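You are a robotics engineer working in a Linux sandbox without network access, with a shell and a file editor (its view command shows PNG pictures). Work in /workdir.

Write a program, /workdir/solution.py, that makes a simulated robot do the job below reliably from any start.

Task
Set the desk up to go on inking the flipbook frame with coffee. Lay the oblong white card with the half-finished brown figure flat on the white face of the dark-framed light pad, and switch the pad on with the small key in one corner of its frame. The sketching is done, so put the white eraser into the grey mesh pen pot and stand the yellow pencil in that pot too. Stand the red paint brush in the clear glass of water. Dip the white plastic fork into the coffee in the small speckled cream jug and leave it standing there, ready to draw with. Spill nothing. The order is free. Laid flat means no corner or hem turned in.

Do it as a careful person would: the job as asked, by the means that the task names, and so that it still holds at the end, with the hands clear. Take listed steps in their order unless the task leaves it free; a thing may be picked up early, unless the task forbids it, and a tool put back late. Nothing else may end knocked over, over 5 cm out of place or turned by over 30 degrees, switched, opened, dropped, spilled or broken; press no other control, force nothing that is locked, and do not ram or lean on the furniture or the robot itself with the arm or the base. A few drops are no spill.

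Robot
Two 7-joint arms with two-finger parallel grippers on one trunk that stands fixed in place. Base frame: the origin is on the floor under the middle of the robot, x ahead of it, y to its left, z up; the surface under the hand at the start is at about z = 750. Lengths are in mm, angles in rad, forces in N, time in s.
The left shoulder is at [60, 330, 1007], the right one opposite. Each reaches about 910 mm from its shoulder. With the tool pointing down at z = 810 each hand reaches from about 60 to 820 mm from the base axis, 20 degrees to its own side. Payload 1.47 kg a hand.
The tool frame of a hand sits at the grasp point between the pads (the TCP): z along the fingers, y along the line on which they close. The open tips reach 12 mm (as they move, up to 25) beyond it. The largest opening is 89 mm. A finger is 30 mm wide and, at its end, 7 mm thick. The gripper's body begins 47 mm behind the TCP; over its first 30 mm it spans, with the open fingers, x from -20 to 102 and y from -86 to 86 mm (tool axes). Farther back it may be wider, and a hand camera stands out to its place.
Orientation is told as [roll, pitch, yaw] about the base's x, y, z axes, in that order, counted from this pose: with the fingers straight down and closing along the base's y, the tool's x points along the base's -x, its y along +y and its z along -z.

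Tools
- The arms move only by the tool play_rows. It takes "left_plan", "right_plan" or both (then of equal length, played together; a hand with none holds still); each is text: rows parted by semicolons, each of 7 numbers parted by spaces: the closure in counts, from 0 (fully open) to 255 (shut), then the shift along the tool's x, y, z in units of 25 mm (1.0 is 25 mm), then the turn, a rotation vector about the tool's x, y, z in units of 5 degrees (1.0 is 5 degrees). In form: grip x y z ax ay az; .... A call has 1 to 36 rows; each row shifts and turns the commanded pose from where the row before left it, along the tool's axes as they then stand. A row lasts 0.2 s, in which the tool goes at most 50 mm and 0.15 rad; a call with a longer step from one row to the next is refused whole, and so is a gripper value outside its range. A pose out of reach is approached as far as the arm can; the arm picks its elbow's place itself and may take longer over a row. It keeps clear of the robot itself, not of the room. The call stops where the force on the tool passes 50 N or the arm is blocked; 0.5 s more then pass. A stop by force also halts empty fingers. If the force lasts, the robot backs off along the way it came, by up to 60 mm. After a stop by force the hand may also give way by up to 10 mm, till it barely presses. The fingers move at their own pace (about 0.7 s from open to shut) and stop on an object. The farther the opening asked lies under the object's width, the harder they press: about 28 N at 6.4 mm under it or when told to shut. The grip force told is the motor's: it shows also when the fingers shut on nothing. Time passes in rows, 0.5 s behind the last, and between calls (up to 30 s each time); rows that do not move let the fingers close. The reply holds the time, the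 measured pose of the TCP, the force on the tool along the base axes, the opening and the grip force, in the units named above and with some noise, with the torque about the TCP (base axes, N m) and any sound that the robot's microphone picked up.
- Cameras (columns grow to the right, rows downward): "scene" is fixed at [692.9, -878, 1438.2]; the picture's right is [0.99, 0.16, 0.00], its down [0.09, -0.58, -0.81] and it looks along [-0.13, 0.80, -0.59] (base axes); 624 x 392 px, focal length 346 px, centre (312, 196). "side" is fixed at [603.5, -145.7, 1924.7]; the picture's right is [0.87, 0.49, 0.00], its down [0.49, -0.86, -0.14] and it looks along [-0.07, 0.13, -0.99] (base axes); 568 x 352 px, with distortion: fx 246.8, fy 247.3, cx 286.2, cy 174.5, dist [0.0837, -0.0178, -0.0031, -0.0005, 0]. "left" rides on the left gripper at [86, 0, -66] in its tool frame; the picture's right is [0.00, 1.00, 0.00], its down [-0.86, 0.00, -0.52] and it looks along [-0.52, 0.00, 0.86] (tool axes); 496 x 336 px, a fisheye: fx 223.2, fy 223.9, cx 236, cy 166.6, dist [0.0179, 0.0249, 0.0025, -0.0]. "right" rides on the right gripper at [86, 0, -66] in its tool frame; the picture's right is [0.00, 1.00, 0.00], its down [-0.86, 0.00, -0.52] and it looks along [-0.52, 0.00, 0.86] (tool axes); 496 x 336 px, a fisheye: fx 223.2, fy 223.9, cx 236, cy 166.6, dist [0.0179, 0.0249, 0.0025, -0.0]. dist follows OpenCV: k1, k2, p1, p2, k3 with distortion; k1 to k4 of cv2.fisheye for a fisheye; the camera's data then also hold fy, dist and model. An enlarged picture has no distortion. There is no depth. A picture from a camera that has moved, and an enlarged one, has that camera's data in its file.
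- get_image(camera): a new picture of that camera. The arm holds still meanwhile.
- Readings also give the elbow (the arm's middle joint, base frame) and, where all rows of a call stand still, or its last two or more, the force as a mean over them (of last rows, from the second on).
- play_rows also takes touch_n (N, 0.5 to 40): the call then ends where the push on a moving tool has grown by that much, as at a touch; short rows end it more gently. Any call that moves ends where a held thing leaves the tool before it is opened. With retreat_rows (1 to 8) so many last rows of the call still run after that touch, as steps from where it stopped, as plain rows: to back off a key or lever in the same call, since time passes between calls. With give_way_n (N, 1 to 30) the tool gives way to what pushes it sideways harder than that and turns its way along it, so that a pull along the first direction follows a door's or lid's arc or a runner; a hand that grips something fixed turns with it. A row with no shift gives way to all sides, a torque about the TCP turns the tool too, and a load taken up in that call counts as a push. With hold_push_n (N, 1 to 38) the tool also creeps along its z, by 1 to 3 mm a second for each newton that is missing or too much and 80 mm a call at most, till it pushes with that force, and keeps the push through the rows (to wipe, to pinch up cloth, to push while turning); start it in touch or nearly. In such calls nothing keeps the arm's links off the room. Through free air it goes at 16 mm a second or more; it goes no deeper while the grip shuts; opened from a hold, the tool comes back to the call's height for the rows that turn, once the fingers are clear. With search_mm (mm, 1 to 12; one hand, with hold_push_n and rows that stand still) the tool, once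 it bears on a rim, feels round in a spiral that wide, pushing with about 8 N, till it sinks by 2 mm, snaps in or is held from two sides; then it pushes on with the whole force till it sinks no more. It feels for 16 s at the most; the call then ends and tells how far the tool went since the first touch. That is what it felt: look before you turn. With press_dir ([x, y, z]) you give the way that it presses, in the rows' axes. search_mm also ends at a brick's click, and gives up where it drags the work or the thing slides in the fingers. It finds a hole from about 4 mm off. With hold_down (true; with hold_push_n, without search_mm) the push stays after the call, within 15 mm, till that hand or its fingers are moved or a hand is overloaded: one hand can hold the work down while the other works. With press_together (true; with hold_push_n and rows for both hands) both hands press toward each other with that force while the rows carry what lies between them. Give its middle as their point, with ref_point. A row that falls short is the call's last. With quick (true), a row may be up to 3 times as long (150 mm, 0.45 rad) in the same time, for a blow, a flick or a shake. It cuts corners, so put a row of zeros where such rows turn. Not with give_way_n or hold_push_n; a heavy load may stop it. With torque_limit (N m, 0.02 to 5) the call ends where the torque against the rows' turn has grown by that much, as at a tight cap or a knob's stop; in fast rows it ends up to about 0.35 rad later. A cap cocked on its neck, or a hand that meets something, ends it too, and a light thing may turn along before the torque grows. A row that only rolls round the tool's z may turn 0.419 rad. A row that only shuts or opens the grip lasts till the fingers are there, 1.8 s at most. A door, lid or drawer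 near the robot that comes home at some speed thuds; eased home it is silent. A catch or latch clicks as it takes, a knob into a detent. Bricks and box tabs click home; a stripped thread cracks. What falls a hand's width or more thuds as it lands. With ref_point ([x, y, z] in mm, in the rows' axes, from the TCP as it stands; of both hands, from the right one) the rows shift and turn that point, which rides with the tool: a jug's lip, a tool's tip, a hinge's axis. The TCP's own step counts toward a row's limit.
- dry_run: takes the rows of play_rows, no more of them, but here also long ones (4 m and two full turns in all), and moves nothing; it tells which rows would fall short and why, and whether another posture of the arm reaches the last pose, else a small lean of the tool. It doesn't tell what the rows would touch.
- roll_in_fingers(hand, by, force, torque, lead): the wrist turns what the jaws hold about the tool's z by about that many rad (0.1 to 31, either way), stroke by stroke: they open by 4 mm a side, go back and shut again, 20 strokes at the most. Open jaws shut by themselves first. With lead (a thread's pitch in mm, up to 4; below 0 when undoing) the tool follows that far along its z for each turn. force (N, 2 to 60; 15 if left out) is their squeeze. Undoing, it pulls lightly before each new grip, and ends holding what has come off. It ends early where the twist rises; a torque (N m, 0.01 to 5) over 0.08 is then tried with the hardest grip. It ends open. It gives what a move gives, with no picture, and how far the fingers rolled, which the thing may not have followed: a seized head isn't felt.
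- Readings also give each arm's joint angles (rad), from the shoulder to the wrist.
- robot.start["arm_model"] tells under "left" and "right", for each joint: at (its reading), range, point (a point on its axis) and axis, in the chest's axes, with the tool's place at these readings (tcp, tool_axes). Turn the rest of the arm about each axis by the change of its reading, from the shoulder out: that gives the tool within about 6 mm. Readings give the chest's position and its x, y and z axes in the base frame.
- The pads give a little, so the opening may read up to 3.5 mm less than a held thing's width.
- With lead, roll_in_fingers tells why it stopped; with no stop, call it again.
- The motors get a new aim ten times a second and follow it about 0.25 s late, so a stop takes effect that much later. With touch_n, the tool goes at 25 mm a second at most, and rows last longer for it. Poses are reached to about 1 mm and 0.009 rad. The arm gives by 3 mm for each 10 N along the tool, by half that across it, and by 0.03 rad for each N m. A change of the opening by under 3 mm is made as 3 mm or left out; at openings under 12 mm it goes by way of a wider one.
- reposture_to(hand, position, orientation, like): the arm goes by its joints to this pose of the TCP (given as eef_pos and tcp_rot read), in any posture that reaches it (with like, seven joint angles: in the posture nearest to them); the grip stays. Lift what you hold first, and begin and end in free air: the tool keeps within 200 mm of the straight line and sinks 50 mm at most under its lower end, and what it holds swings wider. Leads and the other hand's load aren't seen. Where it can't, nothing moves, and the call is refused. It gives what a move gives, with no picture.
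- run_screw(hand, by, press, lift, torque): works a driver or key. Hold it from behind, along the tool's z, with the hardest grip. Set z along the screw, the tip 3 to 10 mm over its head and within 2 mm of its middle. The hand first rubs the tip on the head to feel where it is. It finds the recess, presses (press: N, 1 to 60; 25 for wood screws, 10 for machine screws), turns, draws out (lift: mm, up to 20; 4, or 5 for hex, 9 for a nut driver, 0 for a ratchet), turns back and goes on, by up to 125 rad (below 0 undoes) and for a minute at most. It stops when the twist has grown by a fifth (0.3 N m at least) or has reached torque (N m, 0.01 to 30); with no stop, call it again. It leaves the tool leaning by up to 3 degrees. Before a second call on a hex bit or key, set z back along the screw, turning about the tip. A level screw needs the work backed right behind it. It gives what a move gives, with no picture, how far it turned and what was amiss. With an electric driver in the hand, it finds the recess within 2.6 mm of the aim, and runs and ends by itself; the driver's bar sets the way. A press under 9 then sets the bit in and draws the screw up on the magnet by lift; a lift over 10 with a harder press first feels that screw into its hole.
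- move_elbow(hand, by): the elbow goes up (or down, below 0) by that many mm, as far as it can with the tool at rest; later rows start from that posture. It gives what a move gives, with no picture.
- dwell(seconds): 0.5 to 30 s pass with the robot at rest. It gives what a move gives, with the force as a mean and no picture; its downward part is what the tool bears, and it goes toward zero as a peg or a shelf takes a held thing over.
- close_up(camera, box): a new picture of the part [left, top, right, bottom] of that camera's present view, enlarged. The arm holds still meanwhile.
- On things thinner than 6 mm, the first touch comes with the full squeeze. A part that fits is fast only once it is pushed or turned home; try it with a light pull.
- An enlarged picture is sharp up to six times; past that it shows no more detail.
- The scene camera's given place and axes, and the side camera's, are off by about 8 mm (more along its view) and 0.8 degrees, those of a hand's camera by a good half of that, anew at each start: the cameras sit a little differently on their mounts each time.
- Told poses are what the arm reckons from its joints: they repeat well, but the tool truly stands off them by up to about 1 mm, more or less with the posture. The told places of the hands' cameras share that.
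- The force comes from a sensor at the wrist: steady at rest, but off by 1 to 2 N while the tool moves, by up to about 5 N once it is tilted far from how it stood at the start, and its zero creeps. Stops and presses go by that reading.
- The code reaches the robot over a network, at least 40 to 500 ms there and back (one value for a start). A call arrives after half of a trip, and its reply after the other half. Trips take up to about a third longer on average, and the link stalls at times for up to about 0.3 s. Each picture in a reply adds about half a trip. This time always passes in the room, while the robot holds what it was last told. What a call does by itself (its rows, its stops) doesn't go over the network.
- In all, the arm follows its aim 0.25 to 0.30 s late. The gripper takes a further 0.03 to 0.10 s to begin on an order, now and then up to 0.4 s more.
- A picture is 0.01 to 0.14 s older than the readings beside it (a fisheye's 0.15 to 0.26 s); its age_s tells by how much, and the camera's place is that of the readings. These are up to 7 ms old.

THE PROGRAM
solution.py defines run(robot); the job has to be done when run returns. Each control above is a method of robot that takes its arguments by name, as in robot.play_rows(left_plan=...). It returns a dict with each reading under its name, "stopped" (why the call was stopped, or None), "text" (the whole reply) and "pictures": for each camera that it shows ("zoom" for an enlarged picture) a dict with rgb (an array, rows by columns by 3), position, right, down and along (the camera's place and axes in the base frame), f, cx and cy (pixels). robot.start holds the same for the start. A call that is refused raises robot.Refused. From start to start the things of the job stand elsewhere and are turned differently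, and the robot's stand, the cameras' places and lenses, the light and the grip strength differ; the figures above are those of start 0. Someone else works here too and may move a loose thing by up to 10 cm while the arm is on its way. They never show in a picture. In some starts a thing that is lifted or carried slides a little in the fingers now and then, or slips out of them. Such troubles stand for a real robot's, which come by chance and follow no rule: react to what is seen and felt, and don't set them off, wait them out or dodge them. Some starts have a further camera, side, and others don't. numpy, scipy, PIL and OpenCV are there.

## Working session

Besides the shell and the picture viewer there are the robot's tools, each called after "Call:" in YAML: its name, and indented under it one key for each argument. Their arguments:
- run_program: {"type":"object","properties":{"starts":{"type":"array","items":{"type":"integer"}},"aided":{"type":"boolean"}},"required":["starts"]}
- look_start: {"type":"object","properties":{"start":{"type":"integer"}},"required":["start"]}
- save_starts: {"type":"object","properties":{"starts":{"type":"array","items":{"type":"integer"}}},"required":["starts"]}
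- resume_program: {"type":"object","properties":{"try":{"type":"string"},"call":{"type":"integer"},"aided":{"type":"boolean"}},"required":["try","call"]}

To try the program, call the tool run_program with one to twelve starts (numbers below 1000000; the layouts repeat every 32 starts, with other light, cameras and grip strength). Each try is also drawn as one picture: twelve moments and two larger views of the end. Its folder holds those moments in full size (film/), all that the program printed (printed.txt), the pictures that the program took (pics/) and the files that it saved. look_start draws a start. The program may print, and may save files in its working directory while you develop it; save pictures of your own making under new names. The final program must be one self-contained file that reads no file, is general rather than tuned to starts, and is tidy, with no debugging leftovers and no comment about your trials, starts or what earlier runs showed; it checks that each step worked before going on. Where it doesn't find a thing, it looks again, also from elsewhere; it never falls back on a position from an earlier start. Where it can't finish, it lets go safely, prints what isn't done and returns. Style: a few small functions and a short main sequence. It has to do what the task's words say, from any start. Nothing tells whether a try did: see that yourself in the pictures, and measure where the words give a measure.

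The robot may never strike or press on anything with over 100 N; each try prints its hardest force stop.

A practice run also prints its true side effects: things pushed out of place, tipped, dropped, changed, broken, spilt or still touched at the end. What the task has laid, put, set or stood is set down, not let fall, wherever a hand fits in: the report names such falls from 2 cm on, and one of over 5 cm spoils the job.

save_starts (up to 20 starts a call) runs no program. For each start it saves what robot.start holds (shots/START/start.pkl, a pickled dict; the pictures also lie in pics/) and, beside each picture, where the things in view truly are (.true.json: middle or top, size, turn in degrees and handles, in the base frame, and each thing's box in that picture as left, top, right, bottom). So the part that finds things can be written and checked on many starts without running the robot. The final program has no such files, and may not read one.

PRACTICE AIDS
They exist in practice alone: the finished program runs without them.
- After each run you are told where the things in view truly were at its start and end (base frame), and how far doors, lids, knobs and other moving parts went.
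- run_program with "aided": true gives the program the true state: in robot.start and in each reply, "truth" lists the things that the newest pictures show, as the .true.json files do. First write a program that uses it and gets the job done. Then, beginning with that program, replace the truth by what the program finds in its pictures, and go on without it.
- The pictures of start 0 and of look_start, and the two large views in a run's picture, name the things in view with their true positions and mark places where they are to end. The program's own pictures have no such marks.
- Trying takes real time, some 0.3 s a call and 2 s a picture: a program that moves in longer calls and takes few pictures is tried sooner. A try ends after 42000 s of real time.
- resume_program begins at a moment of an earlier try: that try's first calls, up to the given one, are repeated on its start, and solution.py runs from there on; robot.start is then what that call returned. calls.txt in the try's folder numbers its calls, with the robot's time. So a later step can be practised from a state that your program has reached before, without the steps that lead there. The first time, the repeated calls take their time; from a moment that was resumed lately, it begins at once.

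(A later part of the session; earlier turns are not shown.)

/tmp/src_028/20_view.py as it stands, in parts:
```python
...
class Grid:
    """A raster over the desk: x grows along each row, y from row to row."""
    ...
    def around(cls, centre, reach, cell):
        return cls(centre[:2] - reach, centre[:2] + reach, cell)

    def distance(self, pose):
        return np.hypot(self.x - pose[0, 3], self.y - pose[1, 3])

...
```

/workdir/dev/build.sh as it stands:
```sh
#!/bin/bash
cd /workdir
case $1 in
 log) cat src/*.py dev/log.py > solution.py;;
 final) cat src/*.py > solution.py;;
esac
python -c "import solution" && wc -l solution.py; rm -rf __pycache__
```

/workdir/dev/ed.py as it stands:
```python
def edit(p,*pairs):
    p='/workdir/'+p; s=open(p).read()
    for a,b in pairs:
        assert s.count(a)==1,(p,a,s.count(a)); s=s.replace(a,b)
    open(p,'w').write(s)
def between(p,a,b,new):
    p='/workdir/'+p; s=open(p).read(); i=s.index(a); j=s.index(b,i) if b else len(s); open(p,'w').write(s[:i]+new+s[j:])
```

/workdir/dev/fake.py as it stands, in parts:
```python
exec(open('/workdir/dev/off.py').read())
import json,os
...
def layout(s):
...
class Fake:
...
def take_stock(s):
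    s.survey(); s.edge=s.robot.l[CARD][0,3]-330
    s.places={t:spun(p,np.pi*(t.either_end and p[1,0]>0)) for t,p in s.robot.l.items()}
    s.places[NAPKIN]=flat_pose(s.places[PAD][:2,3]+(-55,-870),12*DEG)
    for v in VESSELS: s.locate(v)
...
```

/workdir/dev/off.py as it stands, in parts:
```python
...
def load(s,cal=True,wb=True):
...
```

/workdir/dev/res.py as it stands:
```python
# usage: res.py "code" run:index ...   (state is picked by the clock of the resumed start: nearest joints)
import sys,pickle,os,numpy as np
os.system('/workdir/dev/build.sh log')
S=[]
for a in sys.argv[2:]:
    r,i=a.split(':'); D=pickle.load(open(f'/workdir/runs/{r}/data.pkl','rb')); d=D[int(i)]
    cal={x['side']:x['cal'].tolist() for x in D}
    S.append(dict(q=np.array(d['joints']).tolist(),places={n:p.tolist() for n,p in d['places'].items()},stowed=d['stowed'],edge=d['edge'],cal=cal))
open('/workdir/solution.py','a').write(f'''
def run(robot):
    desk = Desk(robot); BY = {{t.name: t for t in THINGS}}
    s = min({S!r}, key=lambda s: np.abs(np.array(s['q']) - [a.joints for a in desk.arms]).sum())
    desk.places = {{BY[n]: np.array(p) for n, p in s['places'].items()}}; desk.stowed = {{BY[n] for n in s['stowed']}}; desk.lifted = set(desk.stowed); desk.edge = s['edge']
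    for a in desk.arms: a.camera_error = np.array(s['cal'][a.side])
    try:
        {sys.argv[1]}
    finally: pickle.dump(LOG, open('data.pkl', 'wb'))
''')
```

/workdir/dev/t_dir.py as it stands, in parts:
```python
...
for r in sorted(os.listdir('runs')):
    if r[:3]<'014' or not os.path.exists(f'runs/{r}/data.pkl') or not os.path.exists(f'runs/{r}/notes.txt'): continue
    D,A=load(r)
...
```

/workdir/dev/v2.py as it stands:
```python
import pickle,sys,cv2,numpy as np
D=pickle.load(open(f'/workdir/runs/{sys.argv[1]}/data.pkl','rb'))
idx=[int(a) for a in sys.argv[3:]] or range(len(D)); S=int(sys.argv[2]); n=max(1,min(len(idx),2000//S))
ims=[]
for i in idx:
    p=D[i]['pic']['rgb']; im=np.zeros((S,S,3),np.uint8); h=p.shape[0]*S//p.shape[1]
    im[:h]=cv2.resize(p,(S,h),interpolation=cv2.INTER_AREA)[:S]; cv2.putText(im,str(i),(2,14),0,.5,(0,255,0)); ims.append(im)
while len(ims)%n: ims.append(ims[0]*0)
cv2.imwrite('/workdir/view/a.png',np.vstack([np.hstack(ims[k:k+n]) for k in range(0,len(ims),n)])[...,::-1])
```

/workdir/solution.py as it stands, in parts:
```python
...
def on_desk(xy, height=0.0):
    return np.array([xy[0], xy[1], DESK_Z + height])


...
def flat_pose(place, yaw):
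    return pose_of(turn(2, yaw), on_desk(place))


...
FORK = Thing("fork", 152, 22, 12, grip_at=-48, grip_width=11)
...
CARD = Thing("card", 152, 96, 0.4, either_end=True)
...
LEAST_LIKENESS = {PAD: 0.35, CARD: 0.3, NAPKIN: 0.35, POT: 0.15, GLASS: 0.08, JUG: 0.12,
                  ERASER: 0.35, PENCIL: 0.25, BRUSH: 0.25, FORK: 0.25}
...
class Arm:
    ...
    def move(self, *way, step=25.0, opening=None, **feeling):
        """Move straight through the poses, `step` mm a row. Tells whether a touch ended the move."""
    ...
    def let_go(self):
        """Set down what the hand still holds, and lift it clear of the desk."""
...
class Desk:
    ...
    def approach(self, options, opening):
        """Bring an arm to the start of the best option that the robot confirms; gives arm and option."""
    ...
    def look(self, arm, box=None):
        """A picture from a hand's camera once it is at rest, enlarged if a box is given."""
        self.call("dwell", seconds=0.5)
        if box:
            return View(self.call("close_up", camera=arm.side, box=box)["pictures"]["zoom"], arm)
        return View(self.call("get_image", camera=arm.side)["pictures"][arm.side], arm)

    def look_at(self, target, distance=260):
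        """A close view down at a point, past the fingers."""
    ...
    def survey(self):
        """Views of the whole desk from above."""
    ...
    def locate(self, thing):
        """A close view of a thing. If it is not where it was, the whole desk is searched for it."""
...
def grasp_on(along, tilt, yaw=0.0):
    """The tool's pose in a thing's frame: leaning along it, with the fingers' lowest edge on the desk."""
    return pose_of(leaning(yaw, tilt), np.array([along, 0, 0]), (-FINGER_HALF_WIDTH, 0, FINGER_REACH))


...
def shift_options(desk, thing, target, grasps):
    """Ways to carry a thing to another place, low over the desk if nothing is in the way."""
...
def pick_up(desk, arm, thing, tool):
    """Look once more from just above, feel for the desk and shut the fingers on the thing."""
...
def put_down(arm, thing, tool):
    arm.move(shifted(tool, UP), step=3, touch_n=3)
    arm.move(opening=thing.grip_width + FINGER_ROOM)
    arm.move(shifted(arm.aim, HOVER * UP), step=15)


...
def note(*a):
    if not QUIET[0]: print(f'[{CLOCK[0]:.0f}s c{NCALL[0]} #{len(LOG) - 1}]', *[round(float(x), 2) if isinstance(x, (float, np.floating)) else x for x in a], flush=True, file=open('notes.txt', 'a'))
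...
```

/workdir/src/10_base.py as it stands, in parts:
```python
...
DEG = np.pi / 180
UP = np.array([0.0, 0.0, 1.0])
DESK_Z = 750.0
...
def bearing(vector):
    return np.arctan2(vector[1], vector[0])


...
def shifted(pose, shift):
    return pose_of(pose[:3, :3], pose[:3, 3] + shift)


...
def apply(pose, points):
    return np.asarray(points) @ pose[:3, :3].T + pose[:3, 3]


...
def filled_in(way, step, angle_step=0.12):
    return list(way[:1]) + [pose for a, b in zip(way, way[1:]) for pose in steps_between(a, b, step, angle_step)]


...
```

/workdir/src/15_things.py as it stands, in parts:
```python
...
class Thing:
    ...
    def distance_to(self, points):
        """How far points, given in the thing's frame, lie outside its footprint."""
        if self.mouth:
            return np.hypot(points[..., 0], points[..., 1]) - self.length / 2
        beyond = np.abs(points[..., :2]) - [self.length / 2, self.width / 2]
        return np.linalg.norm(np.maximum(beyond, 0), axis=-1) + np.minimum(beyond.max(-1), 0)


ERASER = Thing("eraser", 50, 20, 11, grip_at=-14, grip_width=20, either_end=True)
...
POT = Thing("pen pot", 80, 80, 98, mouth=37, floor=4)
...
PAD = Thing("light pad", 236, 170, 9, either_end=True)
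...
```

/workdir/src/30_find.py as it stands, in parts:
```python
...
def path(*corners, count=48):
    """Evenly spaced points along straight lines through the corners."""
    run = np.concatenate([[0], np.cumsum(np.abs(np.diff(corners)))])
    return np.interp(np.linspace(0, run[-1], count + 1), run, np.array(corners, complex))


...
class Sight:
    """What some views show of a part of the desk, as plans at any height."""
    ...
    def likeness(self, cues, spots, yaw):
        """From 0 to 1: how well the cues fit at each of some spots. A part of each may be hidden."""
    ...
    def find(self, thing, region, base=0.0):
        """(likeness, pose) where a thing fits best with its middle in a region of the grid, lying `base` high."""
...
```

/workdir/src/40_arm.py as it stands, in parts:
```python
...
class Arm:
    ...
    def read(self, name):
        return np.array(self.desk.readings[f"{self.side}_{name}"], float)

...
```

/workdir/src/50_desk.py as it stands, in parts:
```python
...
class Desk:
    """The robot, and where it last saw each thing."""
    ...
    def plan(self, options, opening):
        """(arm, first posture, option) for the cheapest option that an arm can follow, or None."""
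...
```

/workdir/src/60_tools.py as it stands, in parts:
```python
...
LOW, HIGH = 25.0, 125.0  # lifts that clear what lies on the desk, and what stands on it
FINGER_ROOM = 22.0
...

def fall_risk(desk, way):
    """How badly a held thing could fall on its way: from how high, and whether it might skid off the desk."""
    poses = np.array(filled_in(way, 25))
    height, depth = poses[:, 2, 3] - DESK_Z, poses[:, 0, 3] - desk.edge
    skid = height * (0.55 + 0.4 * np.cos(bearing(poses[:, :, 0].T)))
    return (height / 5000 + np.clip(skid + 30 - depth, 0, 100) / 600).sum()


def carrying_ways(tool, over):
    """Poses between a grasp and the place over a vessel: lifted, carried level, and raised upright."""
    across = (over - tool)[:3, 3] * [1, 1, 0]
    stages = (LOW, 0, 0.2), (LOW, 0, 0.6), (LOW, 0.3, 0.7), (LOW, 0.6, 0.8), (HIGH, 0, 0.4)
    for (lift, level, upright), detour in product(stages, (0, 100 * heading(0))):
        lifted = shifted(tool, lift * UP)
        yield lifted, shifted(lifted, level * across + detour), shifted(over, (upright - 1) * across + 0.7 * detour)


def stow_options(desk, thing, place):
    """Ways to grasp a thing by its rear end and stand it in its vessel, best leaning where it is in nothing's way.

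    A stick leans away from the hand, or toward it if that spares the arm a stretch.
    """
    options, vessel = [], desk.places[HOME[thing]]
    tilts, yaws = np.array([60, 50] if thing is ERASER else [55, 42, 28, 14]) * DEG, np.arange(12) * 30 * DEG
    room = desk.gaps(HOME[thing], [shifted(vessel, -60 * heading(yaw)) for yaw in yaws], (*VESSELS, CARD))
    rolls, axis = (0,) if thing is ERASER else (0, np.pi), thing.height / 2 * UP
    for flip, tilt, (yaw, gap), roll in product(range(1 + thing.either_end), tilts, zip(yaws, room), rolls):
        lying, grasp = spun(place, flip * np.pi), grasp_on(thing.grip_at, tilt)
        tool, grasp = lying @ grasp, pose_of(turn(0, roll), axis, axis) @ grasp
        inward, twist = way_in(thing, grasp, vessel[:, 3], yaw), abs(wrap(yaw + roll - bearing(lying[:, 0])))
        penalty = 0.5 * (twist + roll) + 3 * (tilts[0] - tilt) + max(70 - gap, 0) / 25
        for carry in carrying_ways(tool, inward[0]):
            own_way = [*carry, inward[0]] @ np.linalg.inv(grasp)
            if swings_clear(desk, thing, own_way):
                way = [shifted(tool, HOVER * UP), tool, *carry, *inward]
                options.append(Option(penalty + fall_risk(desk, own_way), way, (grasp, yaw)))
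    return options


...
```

Call:
run_program:
  starts: [67,68,69,70,39,73]

```text
start 67: the program ran to its end; ended at 503 s after 309 calls; force stops 0; side effects: none; picture: runs/035_start67/film.png
truly, at the start (base frame, mm): half-inked card middle [660.0, -20.0, 750.0], its own corners [[612.0, 56.0, 750.0], [612.0, -96.0, 750.0], [708.0, -96.0, 750.0], [708.0, 56.0, 750.0]], 100% lying open; light pad face top [725.0, 220.0, 759.0], turned -90.0 degrees; eraser middle [422.0, -148.0, 755.0], turned 39.0 degrees; pen pot middle [622.0, 418.0, 799.0], turned -137.0 degrees; pencil middle [568.0, 197.0, 754.0], turned -74.0 degrees; paint brush middle [709.0, -427.0, 753.0], turned 29.0 degrees; rinsing glass middle [462.0, -259.0, 796.0], turned 134.0 degrees; stained plastic fork middle [408.0, 9.0, 756.0], turned 104.0 degrees; small coffee jug middle [886.0, -351.0, 790.0], turned 61.0 degrees
truly, at the end (base frame, mm): half-inked card middle [728.0, 221.0, 759.0], its own corners [[680.0, 297.0, 759.0], [679.0, 145.0, 759.0], [776.0, 145.0, 759.0], [776.0, 297.0, 759.0]], 100% lying open; light pad face top [725.0, 220.0, 759.0], turned -90.0 degrees; light pad power key middle [803.0, 117.0, 759.0], slid to -0.0 (shut 0.0, open 2.0); eraser middle [632.0, 421.0, 759.0], turned 27.0 degrees; pen pot middle [623.0, 416.0, 799.0], turned -137.0 degrees; pencil middle [620.0, 433.0, 828.0], turned -88.0 degrees; paint brush middle [463.0, -233.0, 834.0], turned 91.0 degrees; rinsing glass middle [462.0, -259.0, 796.0], turned 134.0 degrees; stained plastic fork middle [867.0, -372.0, 825.0], turned -155.0 degrees; small coffee jug middle [886.0, -351.0, 790.0], turned 61.0 degrees
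truly, parts that move: light pad power key slides from 0 (shut) to 2 (open) mm: -0 at the start, -0 to 0.9 on the way, -0 at the end; lens flap turns from 0 (shut) to 150 (open) degrees: 0 at the start, 0 to 0 on the way, 0 at the end; camera power dial turns from 0 (shut) to 60 (open) degrees: 0 at the start, 0 to 0 on the way, 0 at the end; camera carriage slides from -160 (shut) to 40 (open) mm: -0.1 at the start, -0.1 to -0.1 on the way, -0.1 at the end; key lamp switch turns from -8 (shut) to 8 (open) degrees: 8 at the start, 8 to 8 on the way, 8 at the end; dial turns from 0 (shut) to 355 (open) degrees: 0 at the start, 0 to 0 on the way, 0 at the end; green clip tab turns from 0 (shut) to 32 (open) degrees: -0 at the start, -0 to -0 on the way, -0 at the end; desk fan speed dial turns from 0 (shut) to 120 (open) degrees: 0 at the start, 0 to 0 on the way, 0 at the end
Setback: stopped in row 10 (right hand): the held thing left the tool; the commanded pose is now the measured one

start 68: the program ran to its end; ended at 577 s after 299 calls; force stops 0; side effects: none; picture: runs/035_start68/film.png
truly, at the start (base frame, mm): half-inked card middle [710.0, -20.0, 750.0], its own corners [[662.0, 56.0, 750.0], [662.0, -96.0, 750.0], [758.0, -96.0, 750.0], [758.0, 56.0, 750.0]], 100% lying open; light pad face top [775.0, 220.0, 759.0], turned -90.0 degrees; eraser middle [647.0, -128.0, 755.0], turned -150.0 degrees; pen pot middle [558.0, 458.0, 799.0], turned -1.0 degrees; pencil middle [443.0, 176.0, 754.0], turned -127.0 degrees; paint brush middle [708.0, -280.0, 753.0], turned 178.0 degrees; rinsing glass middle [560.0, -558.0, 796.0], turned -148.0 degrees; stained plastic fork middle [442.0, -247.0, 756.0], turned 151.0 degrees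; small coffee jug middle [811.0, 16.0, 790.0], turned 79.0 degrees
truly, at the end (base frame, mm): half-inked card middle [775.0, 221.0, 759.0], its own corners [[729.0, 300.0, 759.0], [723.0, 147.0, 759.0], [820.0, 143.0, 759.0], [826.0, 296.0, 759.0]], 100% lying open; light pad face top [775.0, 220.0, 759.0], turned -90.0 degrees; light pad power key middle [853.0, 117.0, 759.0], slid to -0.0 (shut 0.0, open 2.0); eraser middle [555.0, 450.0, 759.0], turned -160.0 degrees; pen pot middle [558.0, 456.0, 799.0], turned -1.0 degrees; pencil middle [574.0, 447.0, 828.0], turned 169.0 degrees; paint brush middle [561.0, -532.0, 834.0], turned 87.0 degrees; rinsing glass middle [560.0, -558.0, 796.0], turned -148.0 degrees; stained plastic fork middle [825.0, 11.0, 822.0], turned 28.0 degrees; small coffee jug middle [811.0, 16.0, 790.0], turned 79.0 degrees
truly, parts that move: lens flap turns from 0 (shut) to 150 (open) degrees: 0 at the start, 0 to 0 on the way, 0 at the end; camera power dial turns from 0 (shut) to 60 (open) degrees: 0 at the start, 0 to 0 on the way, 0 at the end; camera carriage slides from -160 (shut) to 40 (open) mm: -0.1 at the start, -0.1 to -0.1 on the way, -0.1 at the end; light pad power key slides from 0 (shut) to 2 (open) mm: -0 at the start, -0 to 1.1 on the way, -0 at the end; green clip tab turns from 0 (shut) to 32 (open) degrees: -0 at the start, -0 to -0 on the way, -0 at the end
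Setback: the card is no longer where it was

start 69: the program ran to its end; ended at 534 s after 291 calls; force stops 0; side effects: none; picture: runs/035_start69/film.png
truly, at the start (base frame, mm): half-inked card middle [660.0, -71.0, 750.0], its own corners [[613.0, 6.0, 750.0], [611.0, -146.0, 750.0], [707.0, -148.0, 750.0], [710.0, 5.0, 750.0]], 100% lying open; light pad face top [725.0, 170.0, 759.0], turned -90.0 degrees; eraser middle [530.0, 117.0, 755.0], turned -80.0 degrees; pen pot middle [371.0, 306.0, 799.0], turned 118.0 degrees; pencil middle [742.0, -77.0, 754.0], turned -14.0 degrees; paint brush middle [752.0, -443.0, 753.0], turned -33.0 degrees; rinsing glass middle [542.0, -530.0, 796.0], turned -55.0 degrees; stained plastic fork middle [416.0, -287.0, 756.0], turned -107.0 degrees; small coffee jug middle [617.0, -243.0, 790.0], turned -88.0 degrees
truly, at the end (base frame, mm): half-inked card middle [728.0, 171.0, 759.0], its own corners [[680.0, 247.0, 759.0], [680.0, 95.0, 759.0], [777.0, 95.0, 759.0], [777.0, 247.0, 759.0]], 100% lying open; light pad face top [725.0, 170.0, 759.0], turned -90.0 degrees; light pad power key middle [803.0, 67.0, 759.0], slid to -0.0 (shut 0.0, open 2.0); eraser middle [371.0, 315.0, 771.0], turned -94.0 degrees; pen pot middle [370.0, 305.0, 799.0], turned 118.0 degrees; pencil middle [387.0, 300.0, 828.0], turned 148.0 degrees; paint brush middle [526.0, -551.0, 835.0], turned -121.0 degrees; rinsing glass middle [542.0, -530.0, 796.0], turned -55.0 degrees; stained plastic fork middle [614.0, -247.0, 822.0], turned -96.0 degrees; small coffee jug middle [617.0, -243.0, 790.0], turned -88.0 degrees
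truly, parts that move: lens flap turns from 0 (shut) to 150 (open) degrees: 0 at the start, 0 to 0 on the way, 0 at the end; shutter button slides from 0 (shut) to 3 (open) mm: -0 at the start, -0 to -0 on the way, -0 at the end; camera power dial turns from 0 (shut) to 60 (open) degrees: 0 at the start, 0 to 0 on the way, 0 at the end; camera carriage slides from -160 (shut) to 40 (open) mm: -0.1 at the start, -0.1 to -0.1 on the way, -0.1 at the end; light pad power key slides from 0 (shut) to 2 (open) mm: -0 at the start, -0 to 0.9 on the way, -0 at the end; green clip tab turns from 0 (shut) to 32 (open) degrees: -0 at the start, -0 to -0 on the way, -0 at the end; key lamp switch turns from -8 (shut) to 8 (open) degrees: 8 at the start, 8 to 8 on the way, 8 at the end; dial turns from 0 (shut) to 355 (open) degrees: 0 at the start, 0 to 0 on the way, 0 at the end

start 70: the program ran to its end; ended at 473 s after 298 calls; force stops 0; side effects: none; picture: runs/035_start70/film.png
truly, at the start (base frame, mm): half-inked card middle [660.0, -20.0, 750.0], its own corners [[612.0, 56.0, 750.0], [612.0, -96.0, 750.0], [708.0, -96.0, 750.0], [708.0, 56.0, 750.0]], 100% lying open; light pad face top [725.0, 220.0, 759.0], turned -90.0 degrees; eraser middle [377.0, 131.0, 755.0], turned -91.0 degrees; pen pot middle [448.0, 396.0, 799.0], turned -108.0 degrees; pencil middle [788.0, 21.0, 754.0], turned -17.0 degrees; paint brush middle [748.0, -466.0, 753.0], turned -57.0 degrees; rinsing glass middle [396.0, -455.0, 796.0], turned -42.0 degrees; stained plastic fork middle [579.0, -141.0, 756.0], turned -113.0 degrees; small coffee jug middle [899.0, -337.0, 790.0], turned 70.0 degrees
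truly, at the end (base frame, mm): half-inked card middle [724.0, 219.0, 759.0], its own corners [[672.0, 292.0, 759.0], [680.0, 140.0, 759.0], [777.0, 145.0, 759.0], [768.0, 298.0, 759.0]], 100% lying open; light pad face top [725.0, 220.0, 759.0], turned -90.0 degrees; light pad power key middle [803.0, 117.0, 759.0], slid to -0.0 (shut 0.0, open 2.0); eraser middle [447.0, 384.0, 771.0], turned -93.0 degrees; pen pot middle [448.0, 395.0, 799.0], turned -108.0 degrees; pencil middle [454.0, 377.0, 828.0], turned 96.0 degrees; paint brush middle [405.0, -480.0, 834.0], turned -63.0 degrees; rinsing glass middle [396.0, -455.0, 796.0], turned -42.0 degrees; stained plastic fork middle [881.0, -350.0, 825.0], turned -179.0 degrees; small coffee jug middle [899.0, -337.0, 790.0], turned 70.0 degrees
truly, parts that move: lens flap turns from 0 (shut) to 150 (open) degrees: 0 at the start, 0 to 0 on the way, 0 at the end; shutter button slides from 0 (shut) to 3 (open) mm: -0 at the start, -0 to -0 on the way, -0 at the end; camera power dial turns from 0 (shut) to 60 (open) degrees: 0 at the start, 0 to 0 on the way, 0 at the end; camera carriage slides from -160 (shut) to 40 (open) mm: -0.1 at the start, -0.1 to -0.1 on the way, -0.1 at the end; light pad power key slides from 0 (shut) to 2 (open) mm: -0 at the start, -0 to 1 on the way, -0 at the end; key lamp switch turns from -8 (shut) to 8 (open) degrees: 8 at the start, 8 to 8 on the way, 8 at the end; dial turns from 0 (shut) to 355 (open) degrees: 0 at the start, 0 to 0 on the way, 0 at the end; green clip tab turns from 0 (shut) to 32 (open) degrees: -0 at the start, -0 to -0 on the way, -0 at the end

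start 39: the program ran to its end; ended at 553 s after 270 calls; force stops 0; side effects: none; picture: runs/035_start39/film.png
truly, at the start (base frame, mm): half-inked card middle [660.0, -20.0, 750.0], its own corners [[612.0, 56.0, 750.0], [612.0, -96.0, 750.0], [708.0, -96.0, 750.0], [708.0, 56.0, 750.0]], 100% lying open; light pad face top [725.0, 220.0, 759.0], turned -90.0 degrees; eraser middle [561.0, -152.0, 755.0], turned 58.0 degrees; pen pot middle [466.0, 322.0, 799.0], turned 20.0 degrees; pencil middle [379.0, -125.0, 754.0], turned -129.0 degrees; paint brush middle [830.0, -317.0, 753.0], turned -166.0 degrees; rinsing glass middle [554.0, -507.0, 796.0], turned -94.0 degrees; stained plastic fork middle [550.0, -349.0, 756.0], turned 174.0 degrees; small coffee jug middle [792.0, -107.0, 790.0], turned 172.0 degrees
truly, at the end (base frame, mm): half-inked card middle [723.0, 223.0, 759.0], its own corners [[674.0, 299.0, 759.0], [675.0, 146.0, 759.0], [772.0, 147.0, 759.0], [771.0, 299.0, 759.0]], 100% lying open; light pad face top [725.0, 220.0, 759.0], turned -90.0 degrees; light pad power key middle [803.0, 117.0, 759.0], slid to -0.0 (shut 0.0, open 2.0); eraser middle [469.0, 333.0, 759.0], turned 64.0 degrees; pen pot middle [464.0, 324.0, 799.0], turned 19.0 degrees; pencil middle [477.0, 337.0, 828.0], turned -127.0 degrees; paint brush middle [552.0, -533.0, 834.0], turned -94.0 degrees; rinsing glass middle [554.0, -507.0, 796.0], turned -94.0 degrees; stained plastic fork middle [814.0, -92.0, 822.0], turned 64.0 degrees; small coffee jug middle [792.0, -107.0, 790.0], turned 172.0 degrees
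truly, parts that move: light pad power key slides from 0 (shut) to 2 (open) mm: -0 at the start, -0 to 1 on the way, -0 at the end; lens flap turns from 0 (shut) to 150 (open) degrees: 0 at the start, 0 to 0 on the way, 0 at the end; shutter button slides from 0 (shut) to 3 (open) mm: -0 at the start, -0 to -0 on the way, -0 at the end; camera power dial turns from 0 (shut) to 60 (open) degrees: 0 at the start, 0 to 0 on the way, 0 at the end; camera carriage slides from -160 (shut) to 40 (open) mm: -0.1 at the start, -0.1 to -0.1 on the way, -0.1 at the end; key lamp switch turns from -8 (shut) to 8 (open) degrees: 8 at the start, 8 to 8 on the way, 8 at the end; green clip tab turns from 0 (shut) to 32 (open) degrees: -0 at the start, -0 to -0 on the way, -0 at the end; dial turns from 0 (shut) to 355 (open) degrees: 0 at the start, 0 to 0 on the way, 0 at the end

start 73: the program ran to its end; ended at 778 s after 436 calls; force stops 0; side effects: eraser white on the floor; picture: runs/035_start73/film.png
truly, at the start (base frame, mm): half-inked card middle [710.0, -20.0, 750.0], its own corners [[662.0, 56.0, 750.0], [661.0, -96.0, 750.0], [758.0, -97.0, 750.0], [758.0, 56.0, 750.0]], 100% lying open; light pad face top [775.0, 220.0, 759.0], turned -90.0 degrees; eraser middle [637.0, 42.0, 756.0], turned -15.0 degrees; pen pot middle [542.0, 445.0, 799.0], turned 141.0 degrees; pencil middle [510.0, 171.0, 754.0], turned -69.0 degrees; paint brush middle [792.0, -321.0, 753.0], turned -14.0 degrees; rinsing glass middle [598.0, -431.0, 796.0], turned -67.0 degrees; stained plastic fork middle [556.0, -224.0, 756.0], turned -153.0 degrees; small coffee jug middle [794.0, -212.0, 790.0], turned -99.0 degrees
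truly, at the end (base frame, mm): 
truly, parts that move: lens flap turns from 0 (shut) to 150 (open) degrees: 0 at the start, 0 to 0 on the way, 0 at the end; shutter button slides from 0 (shut) to 3 (open) mm: -0 at the start, -0 to -0 on the way, -0 at the end; camera power dial turns from 0 (shut) to 60 (open) degrees: 0 at the start, 0 to 0 on the way, 0 at the end; camera carriage slides from -160 (shut) to 40 (open) mm: -0.1 at the start, -0.1 to -0.1 on the way, -0.1 at the end; light pad power key slides from 0 (shut) to 2 (open) mm: -0 at the start, -0 to 0.9 on the way, -0 at the end; key lamp switch turns from -8 (shut) to 8 (open) degrees: 8 at the start, 8 to 8 on the way, 8 at the end; green clip tab turns from 0 (shut) to 32 (open) degrees: -0 at the start, -0 to -0 on the way, -0 at the end
Setback: stopped in row 18 (left hand): the held thing left the tool; the commanded pose is now the measured one
Setback: the eraser is no longer where it was
Not done: putting the eraser into the pen pot (the eraser was not found).
```

```bash
cd /workdir && dev/build.sh final && awk '/PLAN.*eraser/{f=1} f' runs/035_start73/notes.txt | cut -c1-150 | head -22; python - <<'E'
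import pickle,numpy as np
D=pickle.load(open('/workdir/runs/035_start73/data.pkl','rb'))
for i in range(16,24): print(i,D[i]['tag'][0],D[i]['places']['eraser'][:2,3].round(),D[i]['edge'])
E
python dev/v2.py 035_start73 330 17 18 19 20 21 22
```

```text
1506 solution.py
[144s c67 #16] PLAN ('carry_home', 'eraser') left tilt 60.0 pen 0.61 [ 0.4  0.4  0.1  2.1 -2.6  0.5  2.7]
[145s c69 #17] find eraser confirm 0.7 [635.8  39.4 -15. ] 
[151s c71 #17]   move touch_down  [-0.1  0.3  0.1] F [-1.6  0.9 -0.2] w 41.5
[158s c78 #17]   settle 0.76
[160s c79 #17]   move pick_up  [0.5 0.9 1.8] F [-3.   3.   4.8] w 18.5
[164s c80 #17] HEARD heard: thud
[164s c80 #17] FAILED move stopped in row 18 (left hand): the held thing left the tool; the commanded pose is now the measured one
[166s c81 #17] HEARD heard: thud, thud, thud
[169s c84 #18] find pen pot locate 0.76 [543.6 441.6  -0.4] 
[169s c84 #18] is_home eraser False
[173s c87 #19] find eraser locate 0.1 [553.1 420.5  18.8] 
[209s c112 #27] find eraser locate 0.11 [ 598.4 -200.6   23.1] 
[218s c115 #28] find eraser locate 0.14 [ 601.4 -205.6 -153. ] 
[256s c141 #36] find eraser locate 0.13 [ 844.4 -799.   168.9] 
[263s c144 #37] find eraser locate 0.18 [ 853.4 -803.    80.2] 
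[263s c144 #37] FAILED stow the eraser was not found
[268s c147 #38] find glass locate 0.46 [ 598.2 -436.2   -0.3] 
[268s c147 #38] is_home brush False
[273s c150 #39] find brush locate 0.78 [ 791.2 -325.   166. ] 
[283s c154 #39] PLAN ('bring_within_reach', 'brush') right tilt 20.0 pen 1.98 [ 0.   0.9 -0.   1.2 -0.1  0.7  0.3]
[285s c156 #40] find brush confirm 0.79 [ 791.2 -324.   166.3] 
[290s c158 #40]   move touch_down  [-0.   0.7  0.2] F [0.1 0.4 0.7] w 28.8
16 ('look_at', None) [636.  39.] 380.0
17 ('confirm', 'eraser') [633.  40.] 380.0
18 ('look_at', None) [548. 352.] 380.0
19 ('look_at', None) [548. 352.] 380.0
20 ('survey', None) [548. 352.] 380.0
21 ('survey', None) [548. 352.] 380.0
22 ('survey', None) [548. 352.] 380.0
23 ('survey', None) [548. 352.] 380.0
```

View /workdir/view/a.png

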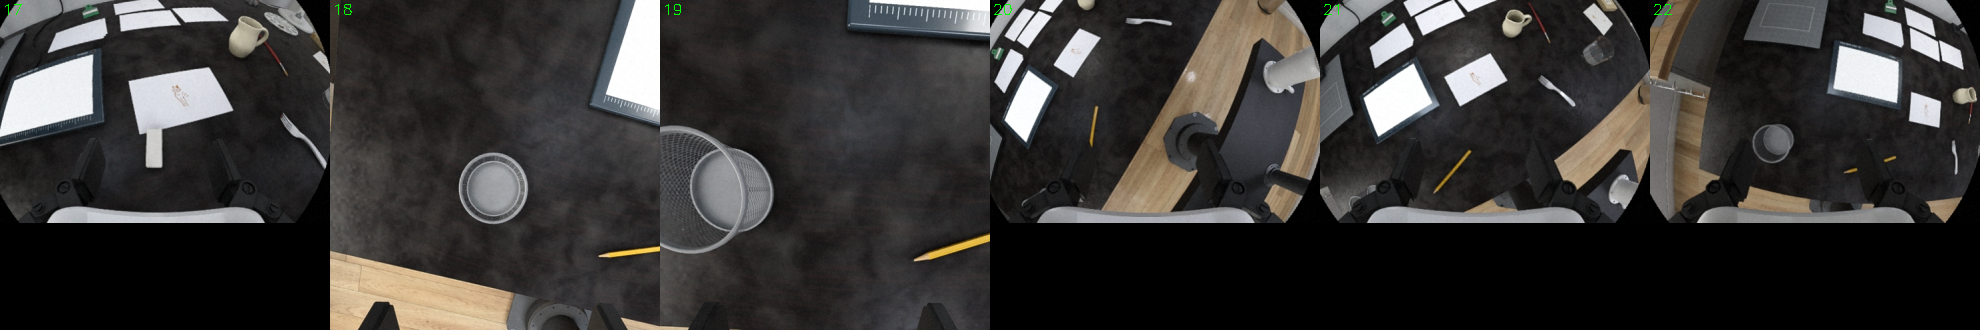

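```bash
cd /workdir && python - <<'E'
exec(open('/workdir/dev/ed.py').read())
edit('src/60_tools.py',
("def fall_risk(desk, way):","def fall_risk(desk, thing, way):"),
("""    skid = height * (0.55 + 0.4 * np.cos(bearing(poses[:, :, 0].T)))
    return (height / 5000 + np.clip(skid + 30 - depth, 0, 100) / 600).sum()
""","""    skid = height * (1.5 if thing is ERASER else 0.6 + 0.4 * np.cos(bearing(poses[:, :, 0].T)))
    return ((height / 900) ** 2 + np.clip(skid + 30 - depth, 0, 200) / 600).sum()
"""),
("def carrying_ways(tool, over):","def carrying_ways(thing, tool, over):"),
("""(upright - 1) * across + 0.7 * detour)
""","""(upright - 1) * across + 0.7 * detour)
    if thing is ERASER:  # it is short enough to be turned upright low down, and to rise only beside the pot
        for side in map(heading, np.arange(8) * 45 * DEG):
            yield shifted(tool, LOW * UP), shifted(over, 95 * side - 100 * UP), shifted(over, 68 * side)
"""),
("carrying_ways(tool, inward[0])","carrying_ways(thing, tool, inward[0])"),
("fall_risk(desk, own_way)","fall_risk(desk, thing, own_way)"))
E
cat > dev/t_risk.py <<'E'
__name__='x'; exec(open('/workdir/dev/fake.py').read())
out=[]
for s in range(32):
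    d=Desk(Fake(layout(int(s)))); d.take_stock(); t=ERASER; f=d.plan(stow_options(d,t,d.places[t]),t.grip_width+FINGER_ROOM)
    if not f: out.append(f'{s}:-'); continue
    o=f[2]; P=np.array(filled_in(o.way[2:6]@np.linalg.inv(o.detail[0]),25)); h=P[:,2,3]-DESK_Z; off=np.linalg.norm(P[:,:2,3]-d.places[POT][:2,3],axis=1)>30
    out.append(f"{s}: high {((h>70)&off).sum()} risky {((1.3*h>P[:,0,3]-d.edge)&off).sum()} z{o.way[3][2,3]-DESK_Z:.0f} side {bearing((o.way[4]-o.way[5])[:,3])/DEG:.0f}")
print(' | '.join(out))
E
python dev/t_risk.py; grep -B4 "no longer" runs/035_start73/notes.txt | cut -c1-130; grep -B3 -A5 "no longer" runs/035_start68/notes.txt | cut -c1-130; grep -A5 "left the tool" runs/035_start67/notes.txt | cut -c1-100
```

```text
0: high 7 risky 1 z88 side 135 | 1: high 6 risky 2 z88 side 0 | 2:- | 3: high 6 risky 0 z88 side -90 | 4: high 6 risky 0 z88 side 0 | 5: high 6 risky 5 z88 side -45 | 6: high 7 risky 3 z88 side -45 | 7: high 6 risky 1 z88 side 0 | 8: high 6 risky 3 z88 side 0 | 9: high 6 risky 1 z88 side -45 | 10: high 6 risky 3 z88 side 0 | 11: high 6 risky 0 z88 side -90 | 12: high 9 risky 3 z50 side -43 | 13: high 7 risky 0 z50 side -109 | 14: high 8 risky 0 z50 side -50 | 15: high 7 risky 0 z50 side -58 | 16: high 6 risky 3 z88 side 0 | 17: high 6 risky 5 z88 side -45 | 18: high 6 risky 0 z88 side -45 | 19: high 6 risky 0 z88 side -90 | 20: high 6 risky 3 z88 side -45 | 21: high 6 risky 0 z88 side -45 | 22: high 10 risky 0 z50 side -78 | 23: high 6 risky 0 z88 side -90 | 24: high 8 risky 0 z50 side -103 | 25: high 6 risky 0 z88 side -90 | 26:- | 27: high 6 risky 4 z88 side -45 | 28: high 6 risky 2 z88 side -45 | 29: high 6 risky 1 z88 side -135 | 30: high 10 risky 0 z53 side -61 | 31: high 6 risky 4 z88 side -45
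[699s c388 #79] find eraser locate 0.42 [718.  174.  -89.9] 
[704s c391 #80] find eraser locate 0.41 [714.  198.   90.1] 
[709s c393 #80] PLAN ('carry_home', 'eraser') left tilt 60.0 pen 2.58 [-0.1  1.  -0.2  1.2  1.2  1.4 -2.2]
[710s c395 #81] find eraser confirm 0.57 [714.  237.   89.8] 
[710s c395 #81] FAILED stow the eraser is no longer where it was
[498s c251 #45] card_on_pad  1.57
[500s c253 #45] PLAN ('slide_card', None) left tilt 18.0 pen 0.63 [ 0.2  0.8 -0.   1.3  0.   0.7  0. ]
[502s c255 #46] find card confirm 0.42 [760.2 220.2  89.2] 
[502s c255 #46] FAILED lay_card the card is no longer where it was
[507s c256 #46]   move let_go  [-0.1  0.3  0. ] F [ 0.5  0.1 -0.1] w 88.9
[510s c259 #47] find light pad locate 0.85 [776.  218.6  89.6] 
[516s c262 #48] find card locate 0.65 [765.8 217.6  82.3] 
[516s c262 #48] card_on_pad  0.53
[518s c264 #48] PLAN ('slide_card', None) left tilt 18.0 pen 0.63 [ 0.2  0.8 -0.   1.3  0.   0.7  0. ]
[224s c135 #25] FAILED move stopped in row 10 (right hand): the held thing left the tool; the comman
[229s c139 #26] find glass locate 0.36 [ 461.2 -261.6  178. ] 
[229s c139 #26] is_home brush False
[232s c142 #27] find brush locate 0.76 [ 653.6 -326.2  -55.2] 
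[238s c144 #27] PLAN ('carry_home', 'brush') right tilt 55.0 pen 0.86 [ 0.7  0.5 -0.4  2.  -1.2  0.8
[239s c146 #28] find brush confirm 0.77 [ 654.6 -326.8  -55.3] 
```

```bash
cd /workdir && cat > dev/t_era.py <<'E'
exec(open('/workdir/dev/off.py').read())
import os,re
S=[]
for r in sorted(os.listdir('runs')):
    if r[:3]<'014' or not os.path.exists(f'runs/{r}/data.pkl') or not os.path.exists(f'runs/{r}/notes.txt'): continue
    hits=[(int(m[0]),float(m[1])) for m in re.findall(r"#(\d+)\] find eraser locate ([\d.]+)",open(f'runs/{r}/notes.txt').read()) if .3<float(m[1])<.75]
    if not hits: continue
    D,A=load(r)
    for i,sc in hits:
        d=D[i]
        if 'survey' in [x[0] for x in d['tag']]: continue
        last=d['places']['eraser']; g=Grid.around(last[:,3],160,1.0); s=Sight([d['view']],g); base=9*(PAD.distance_to(apply(np.linalg.inv(d['places']['light pad']),last[:3,3]))<0); sc,p=s.find(ERASER,g.distance(last)<130,base)
        ends=[float(s.likeness([('edge',11+base,path(e*25-8j,e*25+8j))],np.array([complex(*p[:2,3])]),bearing(p[:,0]))[0].round(2)) for e in (1,-1)]
        S.append((round(float(sc),2),r[:3]+'/'+r[9:],i,np.round(ends,2).tolist()))
print(sorted(S)[:14])
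E
python dev/t_era.py
```

```text
[(0.4, '035/73', 78, [0.18, 0.04]), (0.41, '035/73', 80, [0.0, 0.0]), (0.42, '035/73', 79, [0.0, 0.0]), (0.42, '035/73', 84, [0.0, 0.0]), (0.42, '035/73', 86, [0.0, 0.0]), (0.42, '035/73', 87, [0.0, 0.0]), (0.43, '035/73', 83, [0.0, 0.0]), (0.43, '035/73', 85, [0.0, 0.0]), (0.52, '030/72', 93, [0.58, 0.0]), (0.55, '030/72', 117, [0.46, 0.0]), (0.55, '030/72', 133, [0.46, 0.0]), (0.57, '030/72', 125, [0.0, 0.47]), (0.59, '030/72', 109, [0.66, 0.0]), (0.64, '030/72', 101, [0.64, 0.0])]
```

```bash
cd /workdir && grep -m2 "is_home eraser" runs/035_start39/notes.txt && python dev/res.py "experiment(desk)" 035_start39:15 && cat >> solution.py <<'E'

def put(desk, thing, target):
    desk.locate(thing); op = thing.grip_width + FINGER_ROOM
    grasps = [(t, grasp_on(0, t, y)) for t in np.array([5, 20, 35]) * DEG for y in (0, np.pi)]
    arm, option = desk.approach(shift_options(desk, thing, target, grasps), op)
    _, start, *carry, end, _ = option.way
    pick_up(desk, arm, thing, start); arm.move(*carry, step=15); put_down(arm, thing, end); desk.places[thing] = target

def force(desk, thing, target):
    for _ in range(3):
        try: return put(desk, thing, target)
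        except NotFound: raise
        except Failed:
            for a in desk.arms: a.let_go()

def experiment(desk):
    LEAST_LIKENESS[ERASER] = LEAST_LIKENESS[FORK] = 0.01
    for e, f in ((CARD, PAD), (PAD, CARD)):
        if e is PAD: force(desk, FORK, flat_pose((560, -230), -1.3))
        force(desk, ERASER, flat_pose(desk.places[e][:2, 3] + (-5, 35), 0.5)); force(desk, FORK, flat_pose(desk.places[f][:2, 3] + (-10, 0), -1.3))
        note('=== staged'); desk.survey()
        for t in (ERASER, FORK): desk.look_at(on_desk(desk.places[t][:, 3], t.height), 250); note('=== look', t.name)
        keep = dict(desk.places); desk.locate = lambda t: None; desk.confirm = lambda t, a: (desk.look(a), desk.places[t])[1]
E
```

```text
[139s c62 #15] is_home eraser False
[196s c90 #19] is_home eraser True
1568 solution.py
```

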